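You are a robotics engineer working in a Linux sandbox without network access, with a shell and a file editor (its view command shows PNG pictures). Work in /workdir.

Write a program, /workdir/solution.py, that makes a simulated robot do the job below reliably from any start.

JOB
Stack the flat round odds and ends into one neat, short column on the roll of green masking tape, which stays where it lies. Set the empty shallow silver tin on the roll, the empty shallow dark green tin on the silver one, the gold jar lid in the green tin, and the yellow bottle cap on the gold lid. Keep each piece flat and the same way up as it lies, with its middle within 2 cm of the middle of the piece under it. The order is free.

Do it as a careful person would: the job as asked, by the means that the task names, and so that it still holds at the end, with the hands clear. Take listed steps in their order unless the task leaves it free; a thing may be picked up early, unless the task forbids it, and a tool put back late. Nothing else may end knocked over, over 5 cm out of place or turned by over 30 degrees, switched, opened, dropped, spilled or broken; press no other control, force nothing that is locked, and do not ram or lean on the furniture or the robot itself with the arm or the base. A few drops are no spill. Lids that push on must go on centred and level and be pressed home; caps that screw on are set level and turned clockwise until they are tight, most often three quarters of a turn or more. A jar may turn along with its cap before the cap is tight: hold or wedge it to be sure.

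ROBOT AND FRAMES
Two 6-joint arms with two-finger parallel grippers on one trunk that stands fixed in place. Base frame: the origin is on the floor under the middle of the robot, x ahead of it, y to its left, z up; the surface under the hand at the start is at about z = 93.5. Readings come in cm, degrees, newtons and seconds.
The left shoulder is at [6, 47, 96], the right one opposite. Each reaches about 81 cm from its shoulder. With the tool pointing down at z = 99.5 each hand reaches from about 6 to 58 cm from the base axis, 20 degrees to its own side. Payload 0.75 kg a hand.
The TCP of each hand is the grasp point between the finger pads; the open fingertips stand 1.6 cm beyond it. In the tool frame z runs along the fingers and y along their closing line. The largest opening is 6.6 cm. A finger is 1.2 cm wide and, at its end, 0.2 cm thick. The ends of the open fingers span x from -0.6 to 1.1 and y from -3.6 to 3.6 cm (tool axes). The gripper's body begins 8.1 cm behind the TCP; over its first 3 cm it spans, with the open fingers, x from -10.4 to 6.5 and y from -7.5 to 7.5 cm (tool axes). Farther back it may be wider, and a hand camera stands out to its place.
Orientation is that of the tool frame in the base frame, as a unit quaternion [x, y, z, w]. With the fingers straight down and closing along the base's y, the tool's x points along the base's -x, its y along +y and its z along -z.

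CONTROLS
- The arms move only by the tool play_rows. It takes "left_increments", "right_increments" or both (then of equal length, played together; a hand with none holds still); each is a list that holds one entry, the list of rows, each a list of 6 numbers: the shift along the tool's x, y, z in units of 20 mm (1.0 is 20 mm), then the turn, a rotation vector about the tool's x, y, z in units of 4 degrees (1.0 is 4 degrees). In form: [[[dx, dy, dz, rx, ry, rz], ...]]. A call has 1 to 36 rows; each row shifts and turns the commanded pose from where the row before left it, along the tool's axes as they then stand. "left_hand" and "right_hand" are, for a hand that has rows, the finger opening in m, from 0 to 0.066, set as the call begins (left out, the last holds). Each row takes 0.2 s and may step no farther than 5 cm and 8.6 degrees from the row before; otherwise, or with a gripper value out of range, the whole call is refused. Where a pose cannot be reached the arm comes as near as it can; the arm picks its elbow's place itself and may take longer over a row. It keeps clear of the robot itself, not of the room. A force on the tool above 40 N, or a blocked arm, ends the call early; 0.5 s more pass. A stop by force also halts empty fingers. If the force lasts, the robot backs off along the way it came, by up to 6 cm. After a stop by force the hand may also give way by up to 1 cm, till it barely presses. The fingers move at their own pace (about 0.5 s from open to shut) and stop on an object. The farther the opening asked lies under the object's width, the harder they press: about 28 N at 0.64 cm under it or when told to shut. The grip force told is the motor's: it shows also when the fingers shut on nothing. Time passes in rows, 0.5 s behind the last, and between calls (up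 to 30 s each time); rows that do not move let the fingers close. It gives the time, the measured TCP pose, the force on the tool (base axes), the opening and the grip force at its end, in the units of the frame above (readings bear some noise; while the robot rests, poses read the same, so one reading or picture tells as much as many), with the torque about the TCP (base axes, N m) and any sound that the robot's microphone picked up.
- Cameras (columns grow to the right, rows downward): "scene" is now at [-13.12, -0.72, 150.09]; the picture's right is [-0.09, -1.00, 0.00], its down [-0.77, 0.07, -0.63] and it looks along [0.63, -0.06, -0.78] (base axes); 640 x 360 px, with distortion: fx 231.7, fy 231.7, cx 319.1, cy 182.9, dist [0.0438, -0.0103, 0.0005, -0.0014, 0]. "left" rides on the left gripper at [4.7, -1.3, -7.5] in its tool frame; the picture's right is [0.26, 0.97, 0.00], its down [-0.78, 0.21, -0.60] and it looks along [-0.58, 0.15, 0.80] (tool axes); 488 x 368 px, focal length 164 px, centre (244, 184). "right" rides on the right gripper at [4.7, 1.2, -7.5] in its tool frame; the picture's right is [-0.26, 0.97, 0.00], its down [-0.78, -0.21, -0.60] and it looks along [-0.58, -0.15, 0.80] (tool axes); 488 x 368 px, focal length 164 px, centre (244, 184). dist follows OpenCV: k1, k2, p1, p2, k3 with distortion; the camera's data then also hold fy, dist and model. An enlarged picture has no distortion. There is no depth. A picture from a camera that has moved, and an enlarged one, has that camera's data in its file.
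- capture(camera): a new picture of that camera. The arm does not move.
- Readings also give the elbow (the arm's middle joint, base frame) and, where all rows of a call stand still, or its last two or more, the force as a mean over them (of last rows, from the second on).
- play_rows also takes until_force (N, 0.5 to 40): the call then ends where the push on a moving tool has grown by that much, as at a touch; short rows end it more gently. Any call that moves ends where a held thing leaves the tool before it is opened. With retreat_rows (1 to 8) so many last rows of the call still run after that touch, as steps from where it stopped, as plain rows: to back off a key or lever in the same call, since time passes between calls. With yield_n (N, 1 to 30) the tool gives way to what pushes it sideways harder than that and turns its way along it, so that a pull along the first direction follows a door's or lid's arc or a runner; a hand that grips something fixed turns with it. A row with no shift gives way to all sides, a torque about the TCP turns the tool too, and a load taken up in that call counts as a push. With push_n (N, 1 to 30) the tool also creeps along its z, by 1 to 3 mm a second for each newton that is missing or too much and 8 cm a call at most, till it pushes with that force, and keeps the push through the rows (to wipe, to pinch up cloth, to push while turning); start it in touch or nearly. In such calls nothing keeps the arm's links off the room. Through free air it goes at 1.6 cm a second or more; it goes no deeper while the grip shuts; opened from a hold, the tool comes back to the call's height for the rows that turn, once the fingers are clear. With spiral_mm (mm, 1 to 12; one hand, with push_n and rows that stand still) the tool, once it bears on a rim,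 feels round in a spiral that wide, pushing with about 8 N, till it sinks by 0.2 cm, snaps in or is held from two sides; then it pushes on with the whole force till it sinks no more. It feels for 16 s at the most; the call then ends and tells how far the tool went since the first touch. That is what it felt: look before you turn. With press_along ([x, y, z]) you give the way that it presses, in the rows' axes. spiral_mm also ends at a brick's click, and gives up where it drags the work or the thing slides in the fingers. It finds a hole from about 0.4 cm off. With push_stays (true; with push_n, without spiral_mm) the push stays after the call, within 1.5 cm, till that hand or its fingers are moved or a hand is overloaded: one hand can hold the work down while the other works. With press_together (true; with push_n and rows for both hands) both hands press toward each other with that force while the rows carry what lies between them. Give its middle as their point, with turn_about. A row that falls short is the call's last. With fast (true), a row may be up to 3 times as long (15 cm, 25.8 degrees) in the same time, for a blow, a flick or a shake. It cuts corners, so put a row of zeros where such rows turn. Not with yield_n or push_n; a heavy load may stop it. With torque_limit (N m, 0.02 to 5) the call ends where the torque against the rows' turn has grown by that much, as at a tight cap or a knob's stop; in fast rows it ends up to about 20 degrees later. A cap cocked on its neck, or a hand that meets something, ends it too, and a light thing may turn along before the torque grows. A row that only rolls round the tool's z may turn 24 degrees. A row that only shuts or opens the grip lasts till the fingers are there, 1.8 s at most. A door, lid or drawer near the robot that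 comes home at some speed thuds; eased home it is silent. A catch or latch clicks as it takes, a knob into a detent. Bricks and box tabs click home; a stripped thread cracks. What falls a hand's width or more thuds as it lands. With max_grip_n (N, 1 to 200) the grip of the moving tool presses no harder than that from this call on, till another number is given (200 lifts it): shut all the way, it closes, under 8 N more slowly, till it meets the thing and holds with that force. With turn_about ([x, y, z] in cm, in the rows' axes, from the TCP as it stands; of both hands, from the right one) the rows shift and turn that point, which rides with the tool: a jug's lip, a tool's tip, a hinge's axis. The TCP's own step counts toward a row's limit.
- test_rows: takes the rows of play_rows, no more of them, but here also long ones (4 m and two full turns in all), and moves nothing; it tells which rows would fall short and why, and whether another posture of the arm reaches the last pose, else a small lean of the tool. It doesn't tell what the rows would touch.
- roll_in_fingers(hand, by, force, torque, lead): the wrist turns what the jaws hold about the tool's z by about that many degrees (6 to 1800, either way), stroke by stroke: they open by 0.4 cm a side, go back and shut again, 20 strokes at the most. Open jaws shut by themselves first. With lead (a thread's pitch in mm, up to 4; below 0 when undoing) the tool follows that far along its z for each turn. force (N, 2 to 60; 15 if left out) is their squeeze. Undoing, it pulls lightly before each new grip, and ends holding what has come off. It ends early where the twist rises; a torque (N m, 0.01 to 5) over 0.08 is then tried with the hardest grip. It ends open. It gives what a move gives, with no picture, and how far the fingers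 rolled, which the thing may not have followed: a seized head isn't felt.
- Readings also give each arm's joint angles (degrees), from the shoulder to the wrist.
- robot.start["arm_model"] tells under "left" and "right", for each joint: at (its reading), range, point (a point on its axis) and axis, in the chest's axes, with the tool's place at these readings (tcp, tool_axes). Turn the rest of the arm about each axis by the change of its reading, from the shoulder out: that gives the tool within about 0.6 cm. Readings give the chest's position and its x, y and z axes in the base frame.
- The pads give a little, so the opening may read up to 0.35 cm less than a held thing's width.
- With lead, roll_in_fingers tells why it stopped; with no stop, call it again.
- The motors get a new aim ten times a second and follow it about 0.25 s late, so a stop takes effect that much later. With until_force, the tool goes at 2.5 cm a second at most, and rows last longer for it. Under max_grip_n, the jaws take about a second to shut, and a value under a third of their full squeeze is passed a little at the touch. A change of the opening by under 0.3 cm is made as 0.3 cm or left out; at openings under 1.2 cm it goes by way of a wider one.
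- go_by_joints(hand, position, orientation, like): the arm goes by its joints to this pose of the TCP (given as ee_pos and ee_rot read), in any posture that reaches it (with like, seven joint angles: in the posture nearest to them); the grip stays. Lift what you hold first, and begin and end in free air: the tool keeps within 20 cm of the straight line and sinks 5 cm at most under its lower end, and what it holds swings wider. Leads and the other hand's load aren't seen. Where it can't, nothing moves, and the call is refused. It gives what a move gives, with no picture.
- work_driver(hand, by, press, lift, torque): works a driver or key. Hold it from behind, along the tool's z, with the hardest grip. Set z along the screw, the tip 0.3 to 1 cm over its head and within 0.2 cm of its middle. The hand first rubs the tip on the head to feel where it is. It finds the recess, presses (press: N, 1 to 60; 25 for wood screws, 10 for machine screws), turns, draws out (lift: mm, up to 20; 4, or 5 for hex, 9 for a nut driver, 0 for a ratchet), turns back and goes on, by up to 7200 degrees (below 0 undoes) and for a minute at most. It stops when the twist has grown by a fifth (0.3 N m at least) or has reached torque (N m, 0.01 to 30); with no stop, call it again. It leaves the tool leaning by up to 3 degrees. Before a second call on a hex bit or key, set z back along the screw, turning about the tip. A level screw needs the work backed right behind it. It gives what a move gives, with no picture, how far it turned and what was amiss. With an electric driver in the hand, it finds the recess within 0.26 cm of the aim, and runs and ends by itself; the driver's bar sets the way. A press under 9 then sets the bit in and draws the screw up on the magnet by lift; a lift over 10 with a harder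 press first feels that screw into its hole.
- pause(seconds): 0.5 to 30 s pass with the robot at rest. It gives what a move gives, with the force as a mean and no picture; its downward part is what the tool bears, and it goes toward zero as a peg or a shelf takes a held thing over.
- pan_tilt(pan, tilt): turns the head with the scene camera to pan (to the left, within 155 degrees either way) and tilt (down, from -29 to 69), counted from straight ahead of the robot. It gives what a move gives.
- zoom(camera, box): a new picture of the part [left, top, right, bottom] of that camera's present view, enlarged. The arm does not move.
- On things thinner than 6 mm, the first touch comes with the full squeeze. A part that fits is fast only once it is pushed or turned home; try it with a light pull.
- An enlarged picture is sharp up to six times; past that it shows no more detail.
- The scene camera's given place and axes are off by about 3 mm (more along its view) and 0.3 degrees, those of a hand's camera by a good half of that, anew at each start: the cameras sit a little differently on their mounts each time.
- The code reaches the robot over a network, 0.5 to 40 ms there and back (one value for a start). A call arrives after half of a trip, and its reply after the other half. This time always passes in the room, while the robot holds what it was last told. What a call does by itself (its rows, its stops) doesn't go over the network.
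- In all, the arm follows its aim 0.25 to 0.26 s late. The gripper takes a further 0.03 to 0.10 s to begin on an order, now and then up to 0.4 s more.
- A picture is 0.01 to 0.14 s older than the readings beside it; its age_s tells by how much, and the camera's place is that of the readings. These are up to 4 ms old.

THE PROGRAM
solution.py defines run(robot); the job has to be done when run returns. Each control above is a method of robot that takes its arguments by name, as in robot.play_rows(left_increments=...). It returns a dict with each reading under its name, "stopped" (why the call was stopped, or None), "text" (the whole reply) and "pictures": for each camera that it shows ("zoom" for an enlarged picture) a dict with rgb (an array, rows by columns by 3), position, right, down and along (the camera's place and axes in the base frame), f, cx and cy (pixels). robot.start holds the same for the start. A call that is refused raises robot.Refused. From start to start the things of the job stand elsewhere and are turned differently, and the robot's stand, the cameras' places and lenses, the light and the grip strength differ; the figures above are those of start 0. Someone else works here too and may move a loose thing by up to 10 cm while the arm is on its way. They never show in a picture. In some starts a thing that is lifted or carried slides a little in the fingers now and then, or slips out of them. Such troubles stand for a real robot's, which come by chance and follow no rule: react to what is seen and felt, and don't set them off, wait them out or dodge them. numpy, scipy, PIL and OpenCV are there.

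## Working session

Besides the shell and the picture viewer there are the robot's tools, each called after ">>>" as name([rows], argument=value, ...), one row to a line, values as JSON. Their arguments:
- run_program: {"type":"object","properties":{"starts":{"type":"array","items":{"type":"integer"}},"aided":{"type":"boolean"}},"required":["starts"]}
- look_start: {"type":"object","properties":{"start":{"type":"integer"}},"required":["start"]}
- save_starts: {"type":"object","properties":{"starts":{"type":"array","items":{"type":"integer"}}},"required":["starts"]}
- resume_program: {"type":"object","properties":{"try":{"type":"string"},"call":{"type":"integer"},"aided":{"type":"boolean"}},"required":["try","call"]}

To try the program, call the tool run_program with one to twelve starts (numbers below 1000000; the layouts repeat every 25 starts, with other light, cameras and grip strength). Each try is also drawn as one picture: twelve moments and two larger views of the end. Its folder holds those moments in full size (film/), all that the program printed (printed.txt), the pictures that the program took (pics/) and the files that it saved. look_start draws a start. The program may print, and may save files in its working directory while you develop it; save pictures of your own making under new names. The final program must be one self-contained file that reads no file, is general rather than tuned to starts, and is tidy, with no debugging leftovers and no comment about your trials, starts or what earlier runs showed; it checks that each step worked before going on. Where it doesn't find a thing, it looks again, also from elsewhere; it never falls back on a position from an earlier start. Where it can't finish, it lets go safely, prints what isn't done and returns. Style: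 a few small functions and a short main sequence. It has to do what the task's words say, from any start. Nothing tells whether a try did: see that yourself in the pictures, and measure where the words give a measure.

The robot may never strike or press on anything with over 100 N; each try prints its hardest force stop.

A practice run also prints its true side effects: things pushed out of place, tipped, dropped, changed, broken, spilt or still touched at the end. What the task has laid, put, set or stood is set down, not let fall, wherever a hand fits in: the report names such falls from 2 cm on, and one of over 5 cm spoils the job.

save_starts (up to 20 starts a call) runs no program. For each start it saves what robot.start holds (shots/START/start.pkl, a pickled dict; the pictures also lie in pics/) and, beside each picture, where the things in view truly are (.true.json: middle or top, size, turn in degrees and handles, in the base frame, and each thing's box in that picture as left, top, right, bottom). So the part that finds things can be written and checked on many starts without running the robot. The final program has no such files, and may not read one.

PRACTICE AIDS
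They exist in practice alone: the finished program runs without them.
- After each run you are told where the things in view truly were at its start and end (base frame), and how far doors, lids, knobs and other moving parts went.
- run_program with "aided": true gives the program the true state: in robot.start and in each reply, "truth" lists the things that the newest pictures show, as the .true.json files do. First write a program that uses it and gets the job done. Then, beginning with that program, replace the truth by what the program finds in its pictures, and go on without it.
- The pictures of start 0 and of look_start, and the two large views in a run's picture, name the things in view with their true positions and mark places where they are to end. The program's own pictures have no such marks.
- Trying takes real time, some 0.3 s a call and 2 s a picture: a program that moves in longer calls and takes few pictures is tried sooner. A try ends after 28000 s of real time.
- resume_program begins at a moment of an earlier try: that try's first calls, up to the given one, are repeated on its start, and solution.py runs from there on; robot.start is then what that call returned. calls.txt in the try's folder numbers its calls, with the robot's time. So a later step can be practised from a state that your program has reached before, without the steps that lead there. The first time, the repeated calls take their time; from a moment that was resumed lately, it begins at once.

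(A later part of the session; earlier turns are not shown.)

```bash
    for blur, spread in ((3.0, 1.2), (2.0, 0.35), (1.0, 0.12)):
        steps = np.resize(seeds, (2400, 6)) + spread * sigma * random.standard_normal((2400, 6))
        moved = (points - pivot) @ Rotation.from_rotvec(-steps[:, 3:]).as_matrix() + pivot + steps[:, None, :3]
        score = alignment(cv2.GaussianBlur(grain, (0, 0), blur), view.project(moved), normals).mean(1)
        order = np.argsort(0.002 * ((steps / sigma) ** 2).sum(1) - score)[:400]
        steps, pixels, seeds = steps[order], view.project(moved[order]), []
        while len(steps) and len(seeds) < 4 * blur:
            seeds.append(steps[0])
            apart = np.linalg.norm(pixels - pixels[0], axis=2).mean(1) > 2 * blur
            steps, pixels = steps[apart], pixels[apart]
    fits = [refine(view, edges, seed, pivot, sigma) for seed in [np.zeros(6), *seeds]]
    return motion(max(fits, key=lambda fit: fit[0])[1], pivot)


def fit_piece(view, name, guess, blockers, shift, turn):
    """The piece's pose near the guess, and how well the picture agrees with it."""
    pivot = apply(guess, KINDS[name].height / 2 * UP)
    pose = search(view, lambda move: view.outline({name: move @ guess}, blockers), pivot, shift, turn) @ guess
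    return pose, view.agreement(name, pose, blockers)


# ---------------------------------------------------------------- the head camera

def map_grid(height):
    x, y = np.meshgrid(np.arange(*MAP_X, MAP_STEP), np.arange(*MAP_Y, MAP_STEP), indexing="ij")
    return np.dstack([x, y, np.full_like(x, height)])


def tints(rgb):
    """Brightness, red against green and green against blue, as logarithms."""
    red, green, blue = np.moveaxis(np.log(rgb.astype(np.float32) + 8), -1, 0)
    return np.stack([(red + green + blue) / 3, red - green, green - blue], -1)


def ring_mean(image, inner, outer):
    span = np.arange(-int(outer / MAP_STEP), int(outer / MAP_STEP) + 1) * MAP_STEP
    radius = np.hypot(*np.meshgrid(span, span))
    kernel = ((radius >= inner) & (radius <= outer)).astype(np.float32)
    return cv2.filter2D(image, -1, kernel / kernel.sum())


def bench_tints(view):
    """The picture's tints against those of the bench top."""
    image, grid = tints(cv2.GaussianBlur(view.rgb, (0, 0), 1.0)), map_grid(TABLE)[::3, ::3]
    grid = grid[(abs(grid[..., 0] - 40) < 8) & (abs(grid[..., 1]) < 40)]
    return image - np.median(sample(image, view.project(grid[view.shows(grid)])[None])[0], axis=0)


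def likeness(view, name, height):
    """A map of how much each place looks like the middle of the piece, with its top at this height."""
    kind = KINDS[name]
    match = np.exp(-0.5 * (((bench_tints(view) - kind.tint) / kind.spread) ** 2).sum(2)).astype(np.float32)
    match = sample(match, view.project(map_grid(height)))
    inside = ring_mean(match, 4.3 if name == "tape" else 0, kind.radius - 0.2)
    return inside - 0.7 * ring_mean(match, kind.radius + 1.0, kind.radius + 2.5)


def find(view, name, level, blockers):
    """The piece lying flat with its foot at this level, or None."""
    scores = likeness(view, name, level + KINDS[name].height)
    peaks = np.argwhere((scores == cv2.dilate(scores, np.ones((21, 21)))) & (scores > 0.15))
    fits = []
    for row, column in sorted(peaks, key=lambda peak: -scores[tuple(peak)])[:3]:
        guess = pose_of(map_grid(level)[row, column])
        pose, agreement = fit_piece(view, name, guess, blockers, (0.8, 0.8, 0), 0)
        if agreement > SEEN:
            fits.append((agreement + scores[row, column], pose))
    return max(fits, key=lambda fit: fit[0])[1] if fits else None


def free_room(view, things):
    """A map of the distance to the bench's edge or to anything on it other than the given things."""
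    image = bench_tints(view)
    busy = cv2.GaussianBlur(np.linalg.norm(view.grain, axis=2), (0, 0), 2.5) > 0.3
    bare = ((abs(image) < (0.4, 0.06, 0.08)).all(2) & ~busy).astype(np.uint8)
    for name, pose in things.items():
        rim = (KINDS[name].radius + 1.2) * circle(24)
        hull = view.project(apply(pose, np.vstack([rim, rim + KINDS[name].height * UP])))
        cv2.fillConvexPoly(bare, cv2.convexHull(hull.astype(np.int32)), 1)
    bare = cv2.morphologyEx(sample(bare, view.project(map_grid(TABLE))), cv2.MORPH_CLOSE, np.ones((11, 11)))
    return cv2.distanceTransform(np.pad(bare, 1), cv2.DIST_L2, 5)[1:-1, 1:-1] * MAP_STEP


def map_value(image, points):
    cells = ((points[..., :2] - [MAP_X[0], MAP_Y[0]]) / MAP_STEP).round().astype(int)
    cells = np.clip(cells, 0, np.array(image.shape) - 1)
    return image[cells[..., 0], cells[..., 1]]


class Head:
    def __init__(self, robot):
        self.robot, self.wide = robot, None

    def turn(self, pan):
        self.robot.pan_tilt(pan=pan, tilt=46)
        self.robot.pause(seconds=0.5)
        self.wide = View(self.robot.capture(camera="scene")["pictures"]["scene"])

    def zoom(self, pixel, half_angle):
        size = np.array(self.wide.mask.shape[::-1])
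        half = np.minimum(self.wide.focal * np.tan(np.radians(half_angle)) * size / size[0], size / 2)
        pixel = np.clip(pixel, half, size - half)
        box = [int(round(value)) for value in (*(pixel - half), *(pixel + half))]
        return View(self.robot.zoom(camera="scene", box=box)["pictures"]["zoom"])

    def overview(self):
        return self.zoom(self.wide.centre, 39)

    def close_up(self, point):
        return self.zoom(self.wide.project(point), 12)


def seat_of(name, pose):
    """Where the next piece belongs on this one."""
    return pose_of(pose[:3, 3] + KINDS[name].seat * UP)


class Scene:
    """What the head camera last saw: the pieces' poses, how many are stacked, and the free room."""

    def __init__(self, head):
        self.head, self.things, self.stacked, self.room = head, {}, 0, None

    def survey(self):
        for pan in (0, 20, -20):
            self.head.turn(pan)
            self.read(self.head.overview())
            if self.stacked == len(COLUMN) or (self.stacked and COLUMN[self.stacked] in self.things):
                return
        raise Retry(f"the {COLUMN[self.stacked]} is not to be seen")

    def read(self, view):
        before, things = self.things, {}
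        for name in COLUMN:
            pose = find(view, name, TABLE, {})
            if pose is not None:
                things[name] = pose
        self.things, self.stacked = things, 0
        if "tape" in things:
            self.read_column(before)
        self.room = free_room(view, self.things)

    def read_column(self, before):
        close = self.head.close_up(self.things["tape"][:3, 3] + 3.5 * UP)
        column = {"tape": self.things["tape"]}
        self.stacked = 1
        for below, name in zip(COLUMN, COLUMN[1:]):
            seat = seat_of(below, column[below])
            above = {key: before[key] for key in COLUMN[COLUMN.index(name) + 1:]
                     if key in before and before[key][2, 3] > TABLE + 1}
            if name in self.things and offset(self.things[name], seat) > 8:
                break
            pose, agreement = fit_piece(close, name, seat, {**column, **above}, (1.2, 1.2, 0), 0)
            if agreement < SEEN:
                break
            column[name] = self.things[name] = pose
            if offset(pose, seat) > NEAT:
                break
            self.stacked += 1


# ---------------------------------------------------------------- the arms

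class Arm:
    def __init__(self, robot, side):
        self.robot, self.side, self.state = robot, side, robot.start
        model = robot.start["arm_model"][side]
        shoulder, elbow, wrist = np.array(model["point"])[[1, 3, 5]]
        self.shoulder = shoulder + robot.start["chest position"]
        self.span = np.linalg.norm(elbow - shoulder) + np.linalg.norm(wrist - elbow)
        self.hand = np.linalg.norm(model["tcp"] - wrist)
        self.aim = self.reading()       # the commanded pose
        self.error = np.eye(4)          # the true tool pose, seen from the one that is read
        self.mount = np.linalg.inv(self.aim) @ camera_pose(robot.start["pictures"][side])
        self.mount_support = 0.0
        self.held, self.in_hand = None, None
        self.parked = False

    def reading(self):
        rotation = Rotation.from_quat(self.state[f"{self.side}_ee_rot"]).as_matrix()
        return pose_of(self.state[f"{self.side}_ee_pos"], rotation)

    def pose(self):
        return self.reading() @ self.error

    def opening(self):
        return self.state[f"{self.side}_grip_width"]

    def stretch(self, pose):
        """How many cm the arm lacks to being straight at this pose."""
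        return self.span - np.linalg.norm(pose[:3, 3] - self.hand * pose[:3, 2] - self.shoulder)

    def play(self, rows, **options):
        for first in range(0, len(rows), 36):
            self.state = self.robot.play_rows(**{f"{self.side}_increments": [rows[first:first + 36]]}, **options)
            if self.state["stopped"]:
                self.aim = self.reading()
                raise Retry(f"the {self.side} arm stopped: {self.state['stopped']}")

    def steer(self, aims, pace):
        """Lead the commanded pose through the aims, pace cm a row, and let the arm settle."""
        rows = []
        for aim in aims:
            shift = aim[:3, 3] - self.aim[:3, 3]
            turn = Rotation.from_matrix(self.aim[:3, :3].T @ aim[:3, :3]).as_rotvec()
            count = int(max(np.linalg.norm(shift) / pace, np.degrees(np.linalg.norm(turn)) / 5)) + 1
            for row in range(count):
                axes = self.aim[:3, :3] @ Rotation.from_rotvec(turn * row / count).as_matrix()
                rows.append([*(shift @ axes / count / 2), *(np.degrees(turn) / count / 4)])
            self.aim = aim
        self.parked = False
        self.play(rows + [[0.0] * 6] * 3)

    def travel(self, *goals, pace=2.0):
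        """Through the goals; the soft joints leave the hand up to a centimetre behind."""
        self.steer([goal @ np.linalg.inv(self.error) for goal in goals], pace)

    def nudge(self, goal):
        """Move the command by what the hand lacks to the goal, which takes up the joints' lag."""
        now = self.pose()
        self.steer([pose_of(self.aim[:3, 3] + goal[:3, 3] - now[:3, 3],
                            goal[:3, :3] @ now[:3, :3].T @ self.aim[:3, :3])], 0.5)

    def set_fingers(self, opening, force=200):
        self.play([[0.0] * 6] * 5, max_grip_n=force, **{f"{self.side}_hand": min(opening, 6.6) / 100})

    def park(self):
        if self.parked:
            return
        home = pose_of(self.shoulder + [24, 0, 22], tool_axes(0, 0))
        now = self.reading()
        if now[2, 3] < TABLE + 13:
            clear = raised(self.aim, TABLE + 14 - self.aim[2, 3])
            while self.stretch(clear) < 1.5:
                clear[:3, 3] += 0.5 * unit((self.shoulder - clear[:3, 3]) * [1, 1, 0])
            self.steer([clear], 1.5)
        self.state = self.robot.go_by_joints(hand=self.side, position=home[:3, 3].tolist(),
                                             orientation=Rotation.from_matrix(home[:3, :3]).as_quat().tolist())
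        self.aim, self.parked = home, True

    def snapshot(self):
        """The hand camera's view in tool axes, with the fingers masked."""
        view = View(self.robot.capture(camera=self.side)["pictures"][self.side])
        view.pose = self.mount
        if self.held is None:
            self.calibrate(view)
        for part in both_fingers(FINGER_BLADE, self.opening()) + both_fingers(FINGER_ROOT, self.opening()):
            cv2.fillConvexPoly(view.mask, cv2.convexHull(view.project(part).astype(np.int32)), 1)
        view.mask = cv2.dilate(view.mask, np.ones((7, 7)))
        return view

    def calibrate(self, view):
        """Find the camera's place on the hand from the fingers' edges; the clearest picture counts."""
        lines = np.vstack(both_fingers(FINGER_EDGES, self.opening()))
        counts = [20, 24, 5] * 2
        points = np.vstack([np.linspace(a, b, count) for (a, b), count in zip(lines, counts)])
        tangents = np.repeat(unit(lines[:, 1] - lines[:, 0]), counts, axis=0)
        move = search(view, lambda move: (apply(move, points), tangents), np.zeros(3), 0.25, 0)
        support = view.support(apply(move, points), tangents).mean()
        if support > self.mount_support:
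            self.mount = view.pose = np.linalg.inv(move) @ self.mount
            self.mount_support = support

    def look(self, things, rough=False):
        """Correct the held piece's place in the fingers, and the hand's pose by the things in view."""
        view, carried = self.snapshot(), {}
        if self.held:
            self.in_hand, agreement = fit_piece(view, self.held, self.in_hand, {}, 0.4, 6)
            if agreement < SEEN:
                raise Retry(f"the {self.held} is not in the fingers")
            carried = {self.held: self.pose() @ self.in_hand}
        view.pose = self.pose() @ self.mount
        move = search(view, lambda move: view.outline({name: move @ pose for name, pose in things.items()}, carried),
                      self.pose()[:3, 3], *((0.7, 3.5) if rough else (0.25, 1.2)))
        self.error = np.linalg.inv(self.reading()) @ np.linalg.inv(move) @ self.pose()
        view.pose = self.pose() @ self.mount
        return view

    def carried(self):
        return {self.held: self.pose() @ self.in_hand} if self.held else {}


# ---------------------------------------------------------------- planning

Plan = namedtuple("Plan", "cost arm take put goal")


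def grip_pose(name, piece, yaw, pitch, side):
    """The tool pose that takes a tin by its wall on one side, or another piece across its middle."""
    kind, axes = KINDS[name], tool_axes(yaw, pitch)
    position = side * (kind.radius - 0.03) * axes[:, 1] - axes @ PINCH
    position[2] = kind.tips - (axes @ TIP_CORNER)[2]
    lean = Rotation.align_vectors([piece[:3, 2]], [UP])[0].as_matrix()
    return pose_of(piece[:3, 3], lean) @ pose_of(position, axes)


def hand_points(opening):
    blade = np.vstack([np.linspace(FINGER_BLADE[a], FINGER_BLADE[b], 6) for a, b in ((1, 5), (2, 4), (0, 6), (3, 7))])
    body = [(x, y, -8.1) for x in (-3.5, 0, 3.5) for y in np.linspace(-7.5, 7.5, 7)]
    camera = [(x, y, z) for x, z in ((5.3, -7.0), (6.6, -8.6)) for y in (-2.3, 0, 2.3)]
    return np.vstack([*both_fingers(np.vstack([blade, FINGER_ROOT]), opening), body, camera])


def clearance(points, things):
    gaps = [np.maximum(np.linalg.norm(points[:, :2] - pose[:2, 3], axis=1) - KINDS[name].radius,
                       points[:, 2] - pose[2, 3] - KINDS[name].height).min() for name, pose in things.items()]
    return min(gaps, default=np.inf)


def best_grip(arm, name, piece, pitch, side, obstacles, room):
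    """The cost and tool pose of the best heading for the hand at this piece."""
    heading = np.degrees(np.arctan2(*(piece[:2, 3] - arm.shoulder[:2])[::-1]))
    shape, best = hand_points(KINDS[name].opening), (np.inf, None)
    for swing in range(-90, 91, 10):
        pose = grip_pose(name, piece, heading + swing, pitch, side)
        stretch = arm.stretch(raised(pose, 4))
        if stretch < 1.0:
            continue
        points = apply(pose, shape)
        gap = clearance(points, obstacles)
        cramped = np.clip(1.5 - map_value(room, points[points[:, 2] < TABLE + 6]), 0, None).sum()
        cost = (abs(swing) / 6 + 4 * max(3.5 - stretch, 0) ** 2 + 5 * max(2.5 - gap, 0) ** 2
                + 100 * (gap < 0.4) + min(cramped, 20))
        best = min(best, (cost, pose), key=lambda option: option[0])
    return best


def plan_move(arms, name, piece, goal, scene):
    """The best way for one arm to take the piece to the goal, or None."""
    others = {key: pose for key, pose in scene.things.items() if key != name}
    at_piece, at_goal = ({key: pose for key, pose in others.items() if offset(pose, place) > 2.5}
                         for place in (piece, goal))
    plans = []
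    for arm in arms:
        for pitch in range(0, 46, 5):
            for side in (-1, 1) if name in TINS else (0,):
                take_cost, take = best_grip(arm, name, piece, pitch, side, at_piece, scene.room)
                put_cost, put = best_grip(arm, name, goal, pitch, side, at_goal, scene.room)
                if take is not None and put is not None:
                    far_side = 5 * (take[0, 3] > piece[0, 3] and side != 0)
                    plans.append(Plan(take_cost + put_cost + far_side + ((pitch - 10) / 7) ** 2, arm, take, put, goal))
    return min(plans, key=lambda plan: plan.cost, default=None)


def plan_relay(arms, name, goal, scene):
    """A move to a bare spot of the bench from which the piece can go on to the goal, or None."""
    piece, spots = scene.things[name], map_grid(TABLE)[::10, ::10].reshape(-1, 3)
    gaps = map_value(scene.room, spots)
    for key, pose in scene.things.items():
        gaps = np.minimum(gaps, np.linalg.norm(spots[:, :2] - pose[:2, 3], axis=1) - KINDS[key].radius)
    gaps -= KINDS[name].radius
    farthest = np.max([np.linalg.norm(spots - arm.shoulder, axis=1) for arm in arms], axis=0)
    plans = []
    for index in np.argsort(farthest + 3 * np.clip(4 - gaps, 0, None) + 1000 * (gaps < 1))[:4]:
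        spot = pose_of(spots[index])
        there, onward = plan_move(arms, name, piece, spot, scene), plan_move(arms, name, spot, goal, scene)
        if gaps[index] >= 1 and there and onward:
            plans.append(there._replace(cost=there.cost + onward.cost + 20))
    return min(plans, key=lambda plan: plan.cost, default=None)


def plan_step(arms, scene):
    below, name = COLUMN[scene.stacked - 1:scene.stacked + 1]
    goal = seat_of(below, scene.things[below])
    plans = [plan_move(arms, name, scene.things[name], goal, scene)]
    if plans[0] is None or plans[0].cost > 60:
        plans.append(plan_relay(arms, name, goal, scene))
    if not any(plans):
        raise Retry(f"no arm can take the {name} to the column")
    return name, min(filter(None, plans), key=lambda plan: plan.cost)


# ---------------------------------------------------------------- taking and putting

def settle_at(arm, goal):
    """Close in on the goal until the hand is within about a millimetre of it."""
    for _ in range(3):
        miss = goal[:3, 3] - arm.pose()[:3, 3]
        if np.linalg.norm(miss[:2]) < 0.12 and miss[2] > -0.1:
            break
        target = goal.copy()
        target[2, 3] = min(goal[2, 3], arm.pose()[2, 3])
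        arm.nudge(target)


def take(arm, name, grip, things):
    kind = KINDS[name]
    arm.set_fingers(kind.opening)
    above = kind.height - kind.tips
    hover = raised(grip, above + 3.5)
    high = raised(hover, max(TABLE + 14 - hover[2, 3], 0))
    while arm.stretch(high) < 1.5:
        high[:3, 3] += 0.5 * unit((arm.shoulder - high[:3, 3]) * [1, 1, 0])
    arm.travel(high, hover)
    for stage, height in enumerate((above + 2.2, above + 0.8, 0.4, 0.0)):
        view = arm.look(things, rough=stage == 0)
        others = {key: pose for key, pose in things.items() if key != name}
        piece, agreement = fit_piece(view, name, things[name], others, (0.2, 0.2, 0), 0)
        if agreement < SEEN:
            raise Retry(f"the {name} is not where it was")
        grip = pose_of(piece[:3, 3] - things[name][:3, 3]) @ grip
        things[name] = piece
        settle_at(arm, raised(grip, height))
    arm.in_hand = np.linalg.inv(arm.pose()) @ things.pop(name)
    arm.held = name
    arm.set_fingers(0, kind.squeeze)
    arm.travel(raised(grip, 3.5), pace=0.7)
    arm.look(things)


def release_pose(arm, put, goal):
    """The tool pose near put that holds the piece level at the goal."""
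    level = Rotation.align_vectors([UP], [put[:3, :3] @ arm.in_hand[:3, 2]])[0].as_matrix()
    axes = level @ put[:3, :3]
    return pose_of(goal[:3, 3] - axes @ arm.in_hand[:3, 3], axes)


def put_down(arm, put, goal, things):
    name = arm.held
    beneath = [key for key, pose in things.items() if offset(pose, goal) < 2.5]
    rim = max([things[key][2, 3] + KINDS[key].height for key in beneath], default=TABLE) - goal[2, 3]
    hover = raised(release_pose(arm, put, goal), rim + 3.0)
    hover[2, 3] = max(hover[2, 3], arm.pose()[2, 3] + 1)
    start = arm.pose()
    start[2, 3] = hover[2, 3]
    while arm.stretch(start) < 1.0:
        start[:3, 3] += 0.5 * unit((arm.shoulder - start[:3, 3]) * [1, 1, 0])
    arm.travel(start, hover, pace=1.5)
    for stage, height in enumerate((rim + 1.5, rim + 0.6, 0.4, -0.05)):
        view = arm.look(things, rough=stage == 0)
        blockers = {**things, **arm.carried()}
        if stage == 0 and beneath and max(view.agreement(key, things[key], blockers) for key in beneath) < SEEN:
            raise Retry("the column is not where it was")
        settle_at(arm, raised(release_pose(arm, put, goal), height))
    things.update(arm.carried())
    arm.set_fingers(arm.opening() + (1.6 if name != "jar lid" else 0.6))
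    arm.held = None
    arm.travel(raised(arm.pose(), 4.5), pace=0.7)


def run(robot):
    arms = [Arm(robot, side) for side in ("left", "right")]
    scene = Scene(Head(robot))
    for _ in range(10):
        try:
            for arm in arms:
                arm.park()
            scene.survey()
            if scene.stacked == len(COLUMN):
                print("The column is complete.")
                return
            name, plan = plan_step(arms, scene)
            take(plan.arm, name, plan.take, scene.things)
            put_down(plan.arm, plan.put, plan.goal, scene.things)
        except Retry as trouble:
            print("Looking again:", trouble)
            for arm in arms:
                arm.held = None
    print("Not done:", ", ".join(COLUMN[scene.stacked:]))
E
cat > tail.py <<'E'


# ======== development logging
import pickle as _pk, time as _tm, traceback as _tb
np.set_printoptions(precision=2, suppress=True, linewidth=220)
_L = open('dev.txt', 'w'); _REC = []; _S = {}
def _log(*a): print(*a, file=_L, flush=True)
def _rv(P): return np.degrees(Rotation.from_matrix(P[:3, :3]).as_rotvec())
def _short(n): return n.split()[0] if 'tin' in n else n.split()[-1]
def _truth(r):
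    o = {}
    for t in r.get('truth') or []:
        n = {'tin of key leads': 'silver', 'masking tape': 'tape', 'green tin': 'green'}.get(t['name'])
        if t['name'] == 'lid': n = 'lid' if max(t['size']) > 4.5 else 'cap'
        if n: o[n] = (t['centre'], t['tilt'])
    return o
def _draw(view, things, sc=2):
    im = cv2.resize(np.ascontiguousarray(view.rgb[..., ::-1]), None, fx=sc, fy=sc, interpolation=cv2.INTER_CUBIC)
    if things:
        P, T = view.outline(things, {})
        for q, s in zip(view.project(P) * sc, view.support(P, T)):
            cv2.circle(im, (int(q[0]), int(q[1])), 1, (255, 0, 0) if s > .3 else (0, 0, 255), -1)
    return im
class _Spy:
    def __init__(s, r): s._r = r; s.n = 0; s.start = r.start; s.Refused = r.Refused; s.truth = {}; s.pic = None
    def __getattr__(s, k):
        f = getattr(s._r, k)
        def g(**kw):
            r = f(**kw); s.n += 1
            if 'truth' in r: s.truth = _truth(r)
            if r.get('pictures'): s.pic = list(r['pictures'].values())[0]
            if r.get('stopped'): _log('  STOP', s.n, r['stopped'], r['text'][:200].replace('\n', ' | '))
            if 'sound' in r.get('text', '') or 'heard' in r.get('text', ''): _log('  SOUND', s.n, [l for l in r['text'].split('\n') if 'sound' in l or 'heard' in l])
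            return r
        return g
def _wrap(owner, name):
    def deco(w):
        f = owner[name] if isinstance(owner, dict) else getattr(owner, name)
        h = lambda *a, **k: w(f, *a, **k)
        if isinstance(owner, dict): owner[name] = h
        else: setattr(owner, name, h)
    return deco
@_wrap(Arm, 'look')
def _(f, arm, things, *a, **k):
    rec = dict(kind='look', side=arm.side, state={x: y for x, y in arm.state.items() if x.startswith(arm.side)}, error=arm.error.copy(), mount=arm.mount.copy(), held=arm.held, in_hand=arm.in_hand, things=dict(things), a=a, k=k)
    try: v = f(arm, things, *a, **k)
    finally: rec.update(n=_S['r'].n, pic=_S['r'].pic, truth=_S['r'].truth); _REC.append(rec)
    al = {**things, **arm.carried()}
    ag = {_short(n): round(float(v.agreement(n, p, al)), 2) for n, p in al.items()}
    held = ''
    if arm.held:
        c = arm.carried()[arm.held]
        held = f"HELD {c[:3,3]} tilt {tilt(c):.1f} inhand {arm.in_hand[:3,3]} {arm.in_hand[:3,2]} w {arm.opening()} true {_S['r'].truth.get(_short(arm.held), '')}"
    _log(f"  look#{_S['r'].n} E {arm.error[:3,3]} {_rv(arm.error)} m {arm.mount[:3,3]} {arm.mount_support:.2f}", {n: x for n, x in ag.items() if x}, held)
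    cv2.imwrite(f"d{_S['r'].n:03d}.jpg", _draw(v, al))
    return v
@_wrap(Arm, 'nudge')
def _(f, arm, goal, *a, **k):
    m = goal[:3, 3] - arm.pose()[:3, 3]; f(arm, goal, *a, **k); P = arm.pose()
    _log(f"    nudge#{_S['r'].n} {m} -> err {P[:3,3]-goal[:3,3]} {_rv(P @ np.linalg.inv(goal))} lag {arm.reading()[:3,3]-arm.aim[:3,3]} F {arm.state[arm.side+'_wrist_force']}")
@_wrap(Arm, 'set_fingers')
def _(f, arm, *a, **k):
    p = arm.pose()[:3, 3]; f(arm, *a, **k)
    _log(f"  fingers#{_S['r'].n} {np.array(a)} -> {arm.opening()} {arm.state[arm.side+'_grip_force']} moved {arm.pose()[:3,3]-p}")
@_wrap(Head, 'zoom')
def _(f, head, *a, **k):
    v = f(head, *a, **k); _S.setdefault('views', []).append((_S['r'].n, v)); _REC.append(dict(kind='zoom', n=_S['r'].n, pic=_S['r'].pic, truth=_S['r'].truth, a=a)); return v
@_wrap(Scene, 'read')
def _(f, sc, *a, **k):
    _S['views'] = _S['views'][-1:]; _REC[-1]['before'] = dict(sc.things)
    r = f(sc, *a, **k)
    _log(f"survey#{_S['r'].n} stacked {sc.stacked}", ' '.join(f"{_short(n)} {p[:3,3]} t{tilt(p):.0f} {max(v.agreement(n,p,sc.things) for _, v in _S['views']):.2f}" for n, p in sc.things.items()))
    if _S['r'].truth: _log('   truth', _S['r'].truth)
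    for n, v in _S['views']: cv2.imwrite(f"d{n:03d}.jpg", _draw(v, sc.things))
    return r
@_wrap(globals(), 'plan_step')
def _(f, *a, **k):
    name, p = f(*a, **k)
    e = lambda P: np.array([np.degrees(np.arctan2(-P[0, 1], P[1, 1])), np.degrees(np.arccos(-P[2, 2]))])
    _log(f"PLAN {name} {p.arm.side} cost {p.cost:.0f} take {p.take[:3,3]} {e(p.take)} put {p.put[:3,3]} {e(p.put)} goal {p.goal[:3,3]}")
    return name, p
@_wrap(Retry, '__init__')
def _(f, s, *a): _log('RETRY', *a); f(s, *a)
_run = run
def run(robot):
    _S['r'] = _Spy(robot); t = _tm.process_time()
    try: _run(_S['r'])
    except BaseException: _log(_tb.format_exc()); raise
    finally:
        _log('cpu', round(_tm.process_time() - t)); _pk.dump(_REC, open('rec.pkl', 'wb'))
E
cat > t7.py <<'E'
import pickle,time
from core import *
np.set_printoptions(precision=2,suppress=True,linewidth=200)
from mont import mont
ims=[]
for s in ['0','4','11','21']:
    T,log=pickle.load(open(f'runs/004_start{s}/log.pkl','rb'))
    v=View(log[1][1]);t=time.time();th={}
    for n,k in zip(COLUMN,['tape','silver','green','lid','cap']):
        p=find(v,n,TABLE,{})
        if p is None: print(s,n,'none');continue
        th[n]=p;print(s,n,p[:2,3]-T[k][:2],round(v.agreement(n,p,{}),2),round(float(map_value(likeness(v,n,TABLE+KINDS[n].height),p[:3,3])),2),end=' | ')
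    room=free_room(v,th);print(time.time()-t)
    im=sample(np.ascontiguousarray(v.rgb[...,::-1]),v.project(map_grid(TABLE)));im[room==0]//=3;ims.append(im[::-1,::-1])
cv2.imwrite('view/a.png',mont(ims,2))
E
python3 t7.py
```

```text
0 tape [0.65 0.09] 0.74 0.74 | 0 silver tin [0.54 0.35] 0.58 0.73 | 0 green tin [ 0.47 -0.16] 0.7 0.8 | 0 jar lid [0.5  0.19] 0.72 0.88 | 0 bottle cap [0.53 0.03] 0.79 0.73 | 0.7489583492279053
4 tape [ 0.21 -0.23] 0.82 0.8 | 4 silver tin [ 0.13 -0.33] 0.6 0.77 | 4 green tin [ 0.07 -0.16] 0.71 0.82 | 4 jar lid [ 0.16 -0.18] 0.78 0.87 | 4 bottle cap [ 0.16 -0.17] 0.8 0.8 | 0.7587356567382812
11 tape [ 0.17 -0.06] 0.83 0.8 | 11 silver tin [ 0.14 -0.19] 0.61 0.71 | 11 green tin [0.01 0.11] 0.76 0.74 | 11 jar lid [ 0.15 -0.08] 0.78 0.91 | 11 bottle cap [0.14 0.01] 0.82 0.79 | 0.7592391967773438
21 tape [0.35 0.13] 0.82 0.77 | 21 silver tin [0.28 0.17] 0.63 0.74 | 21 green tin [0.29 0.09] 0.78 0.75 | 21 jar lid [0.26 0.13] 0.79 0.89 | 21 bottle cap [0.31 0.11] 0.8 0.8 | 0.6168460845947266
```

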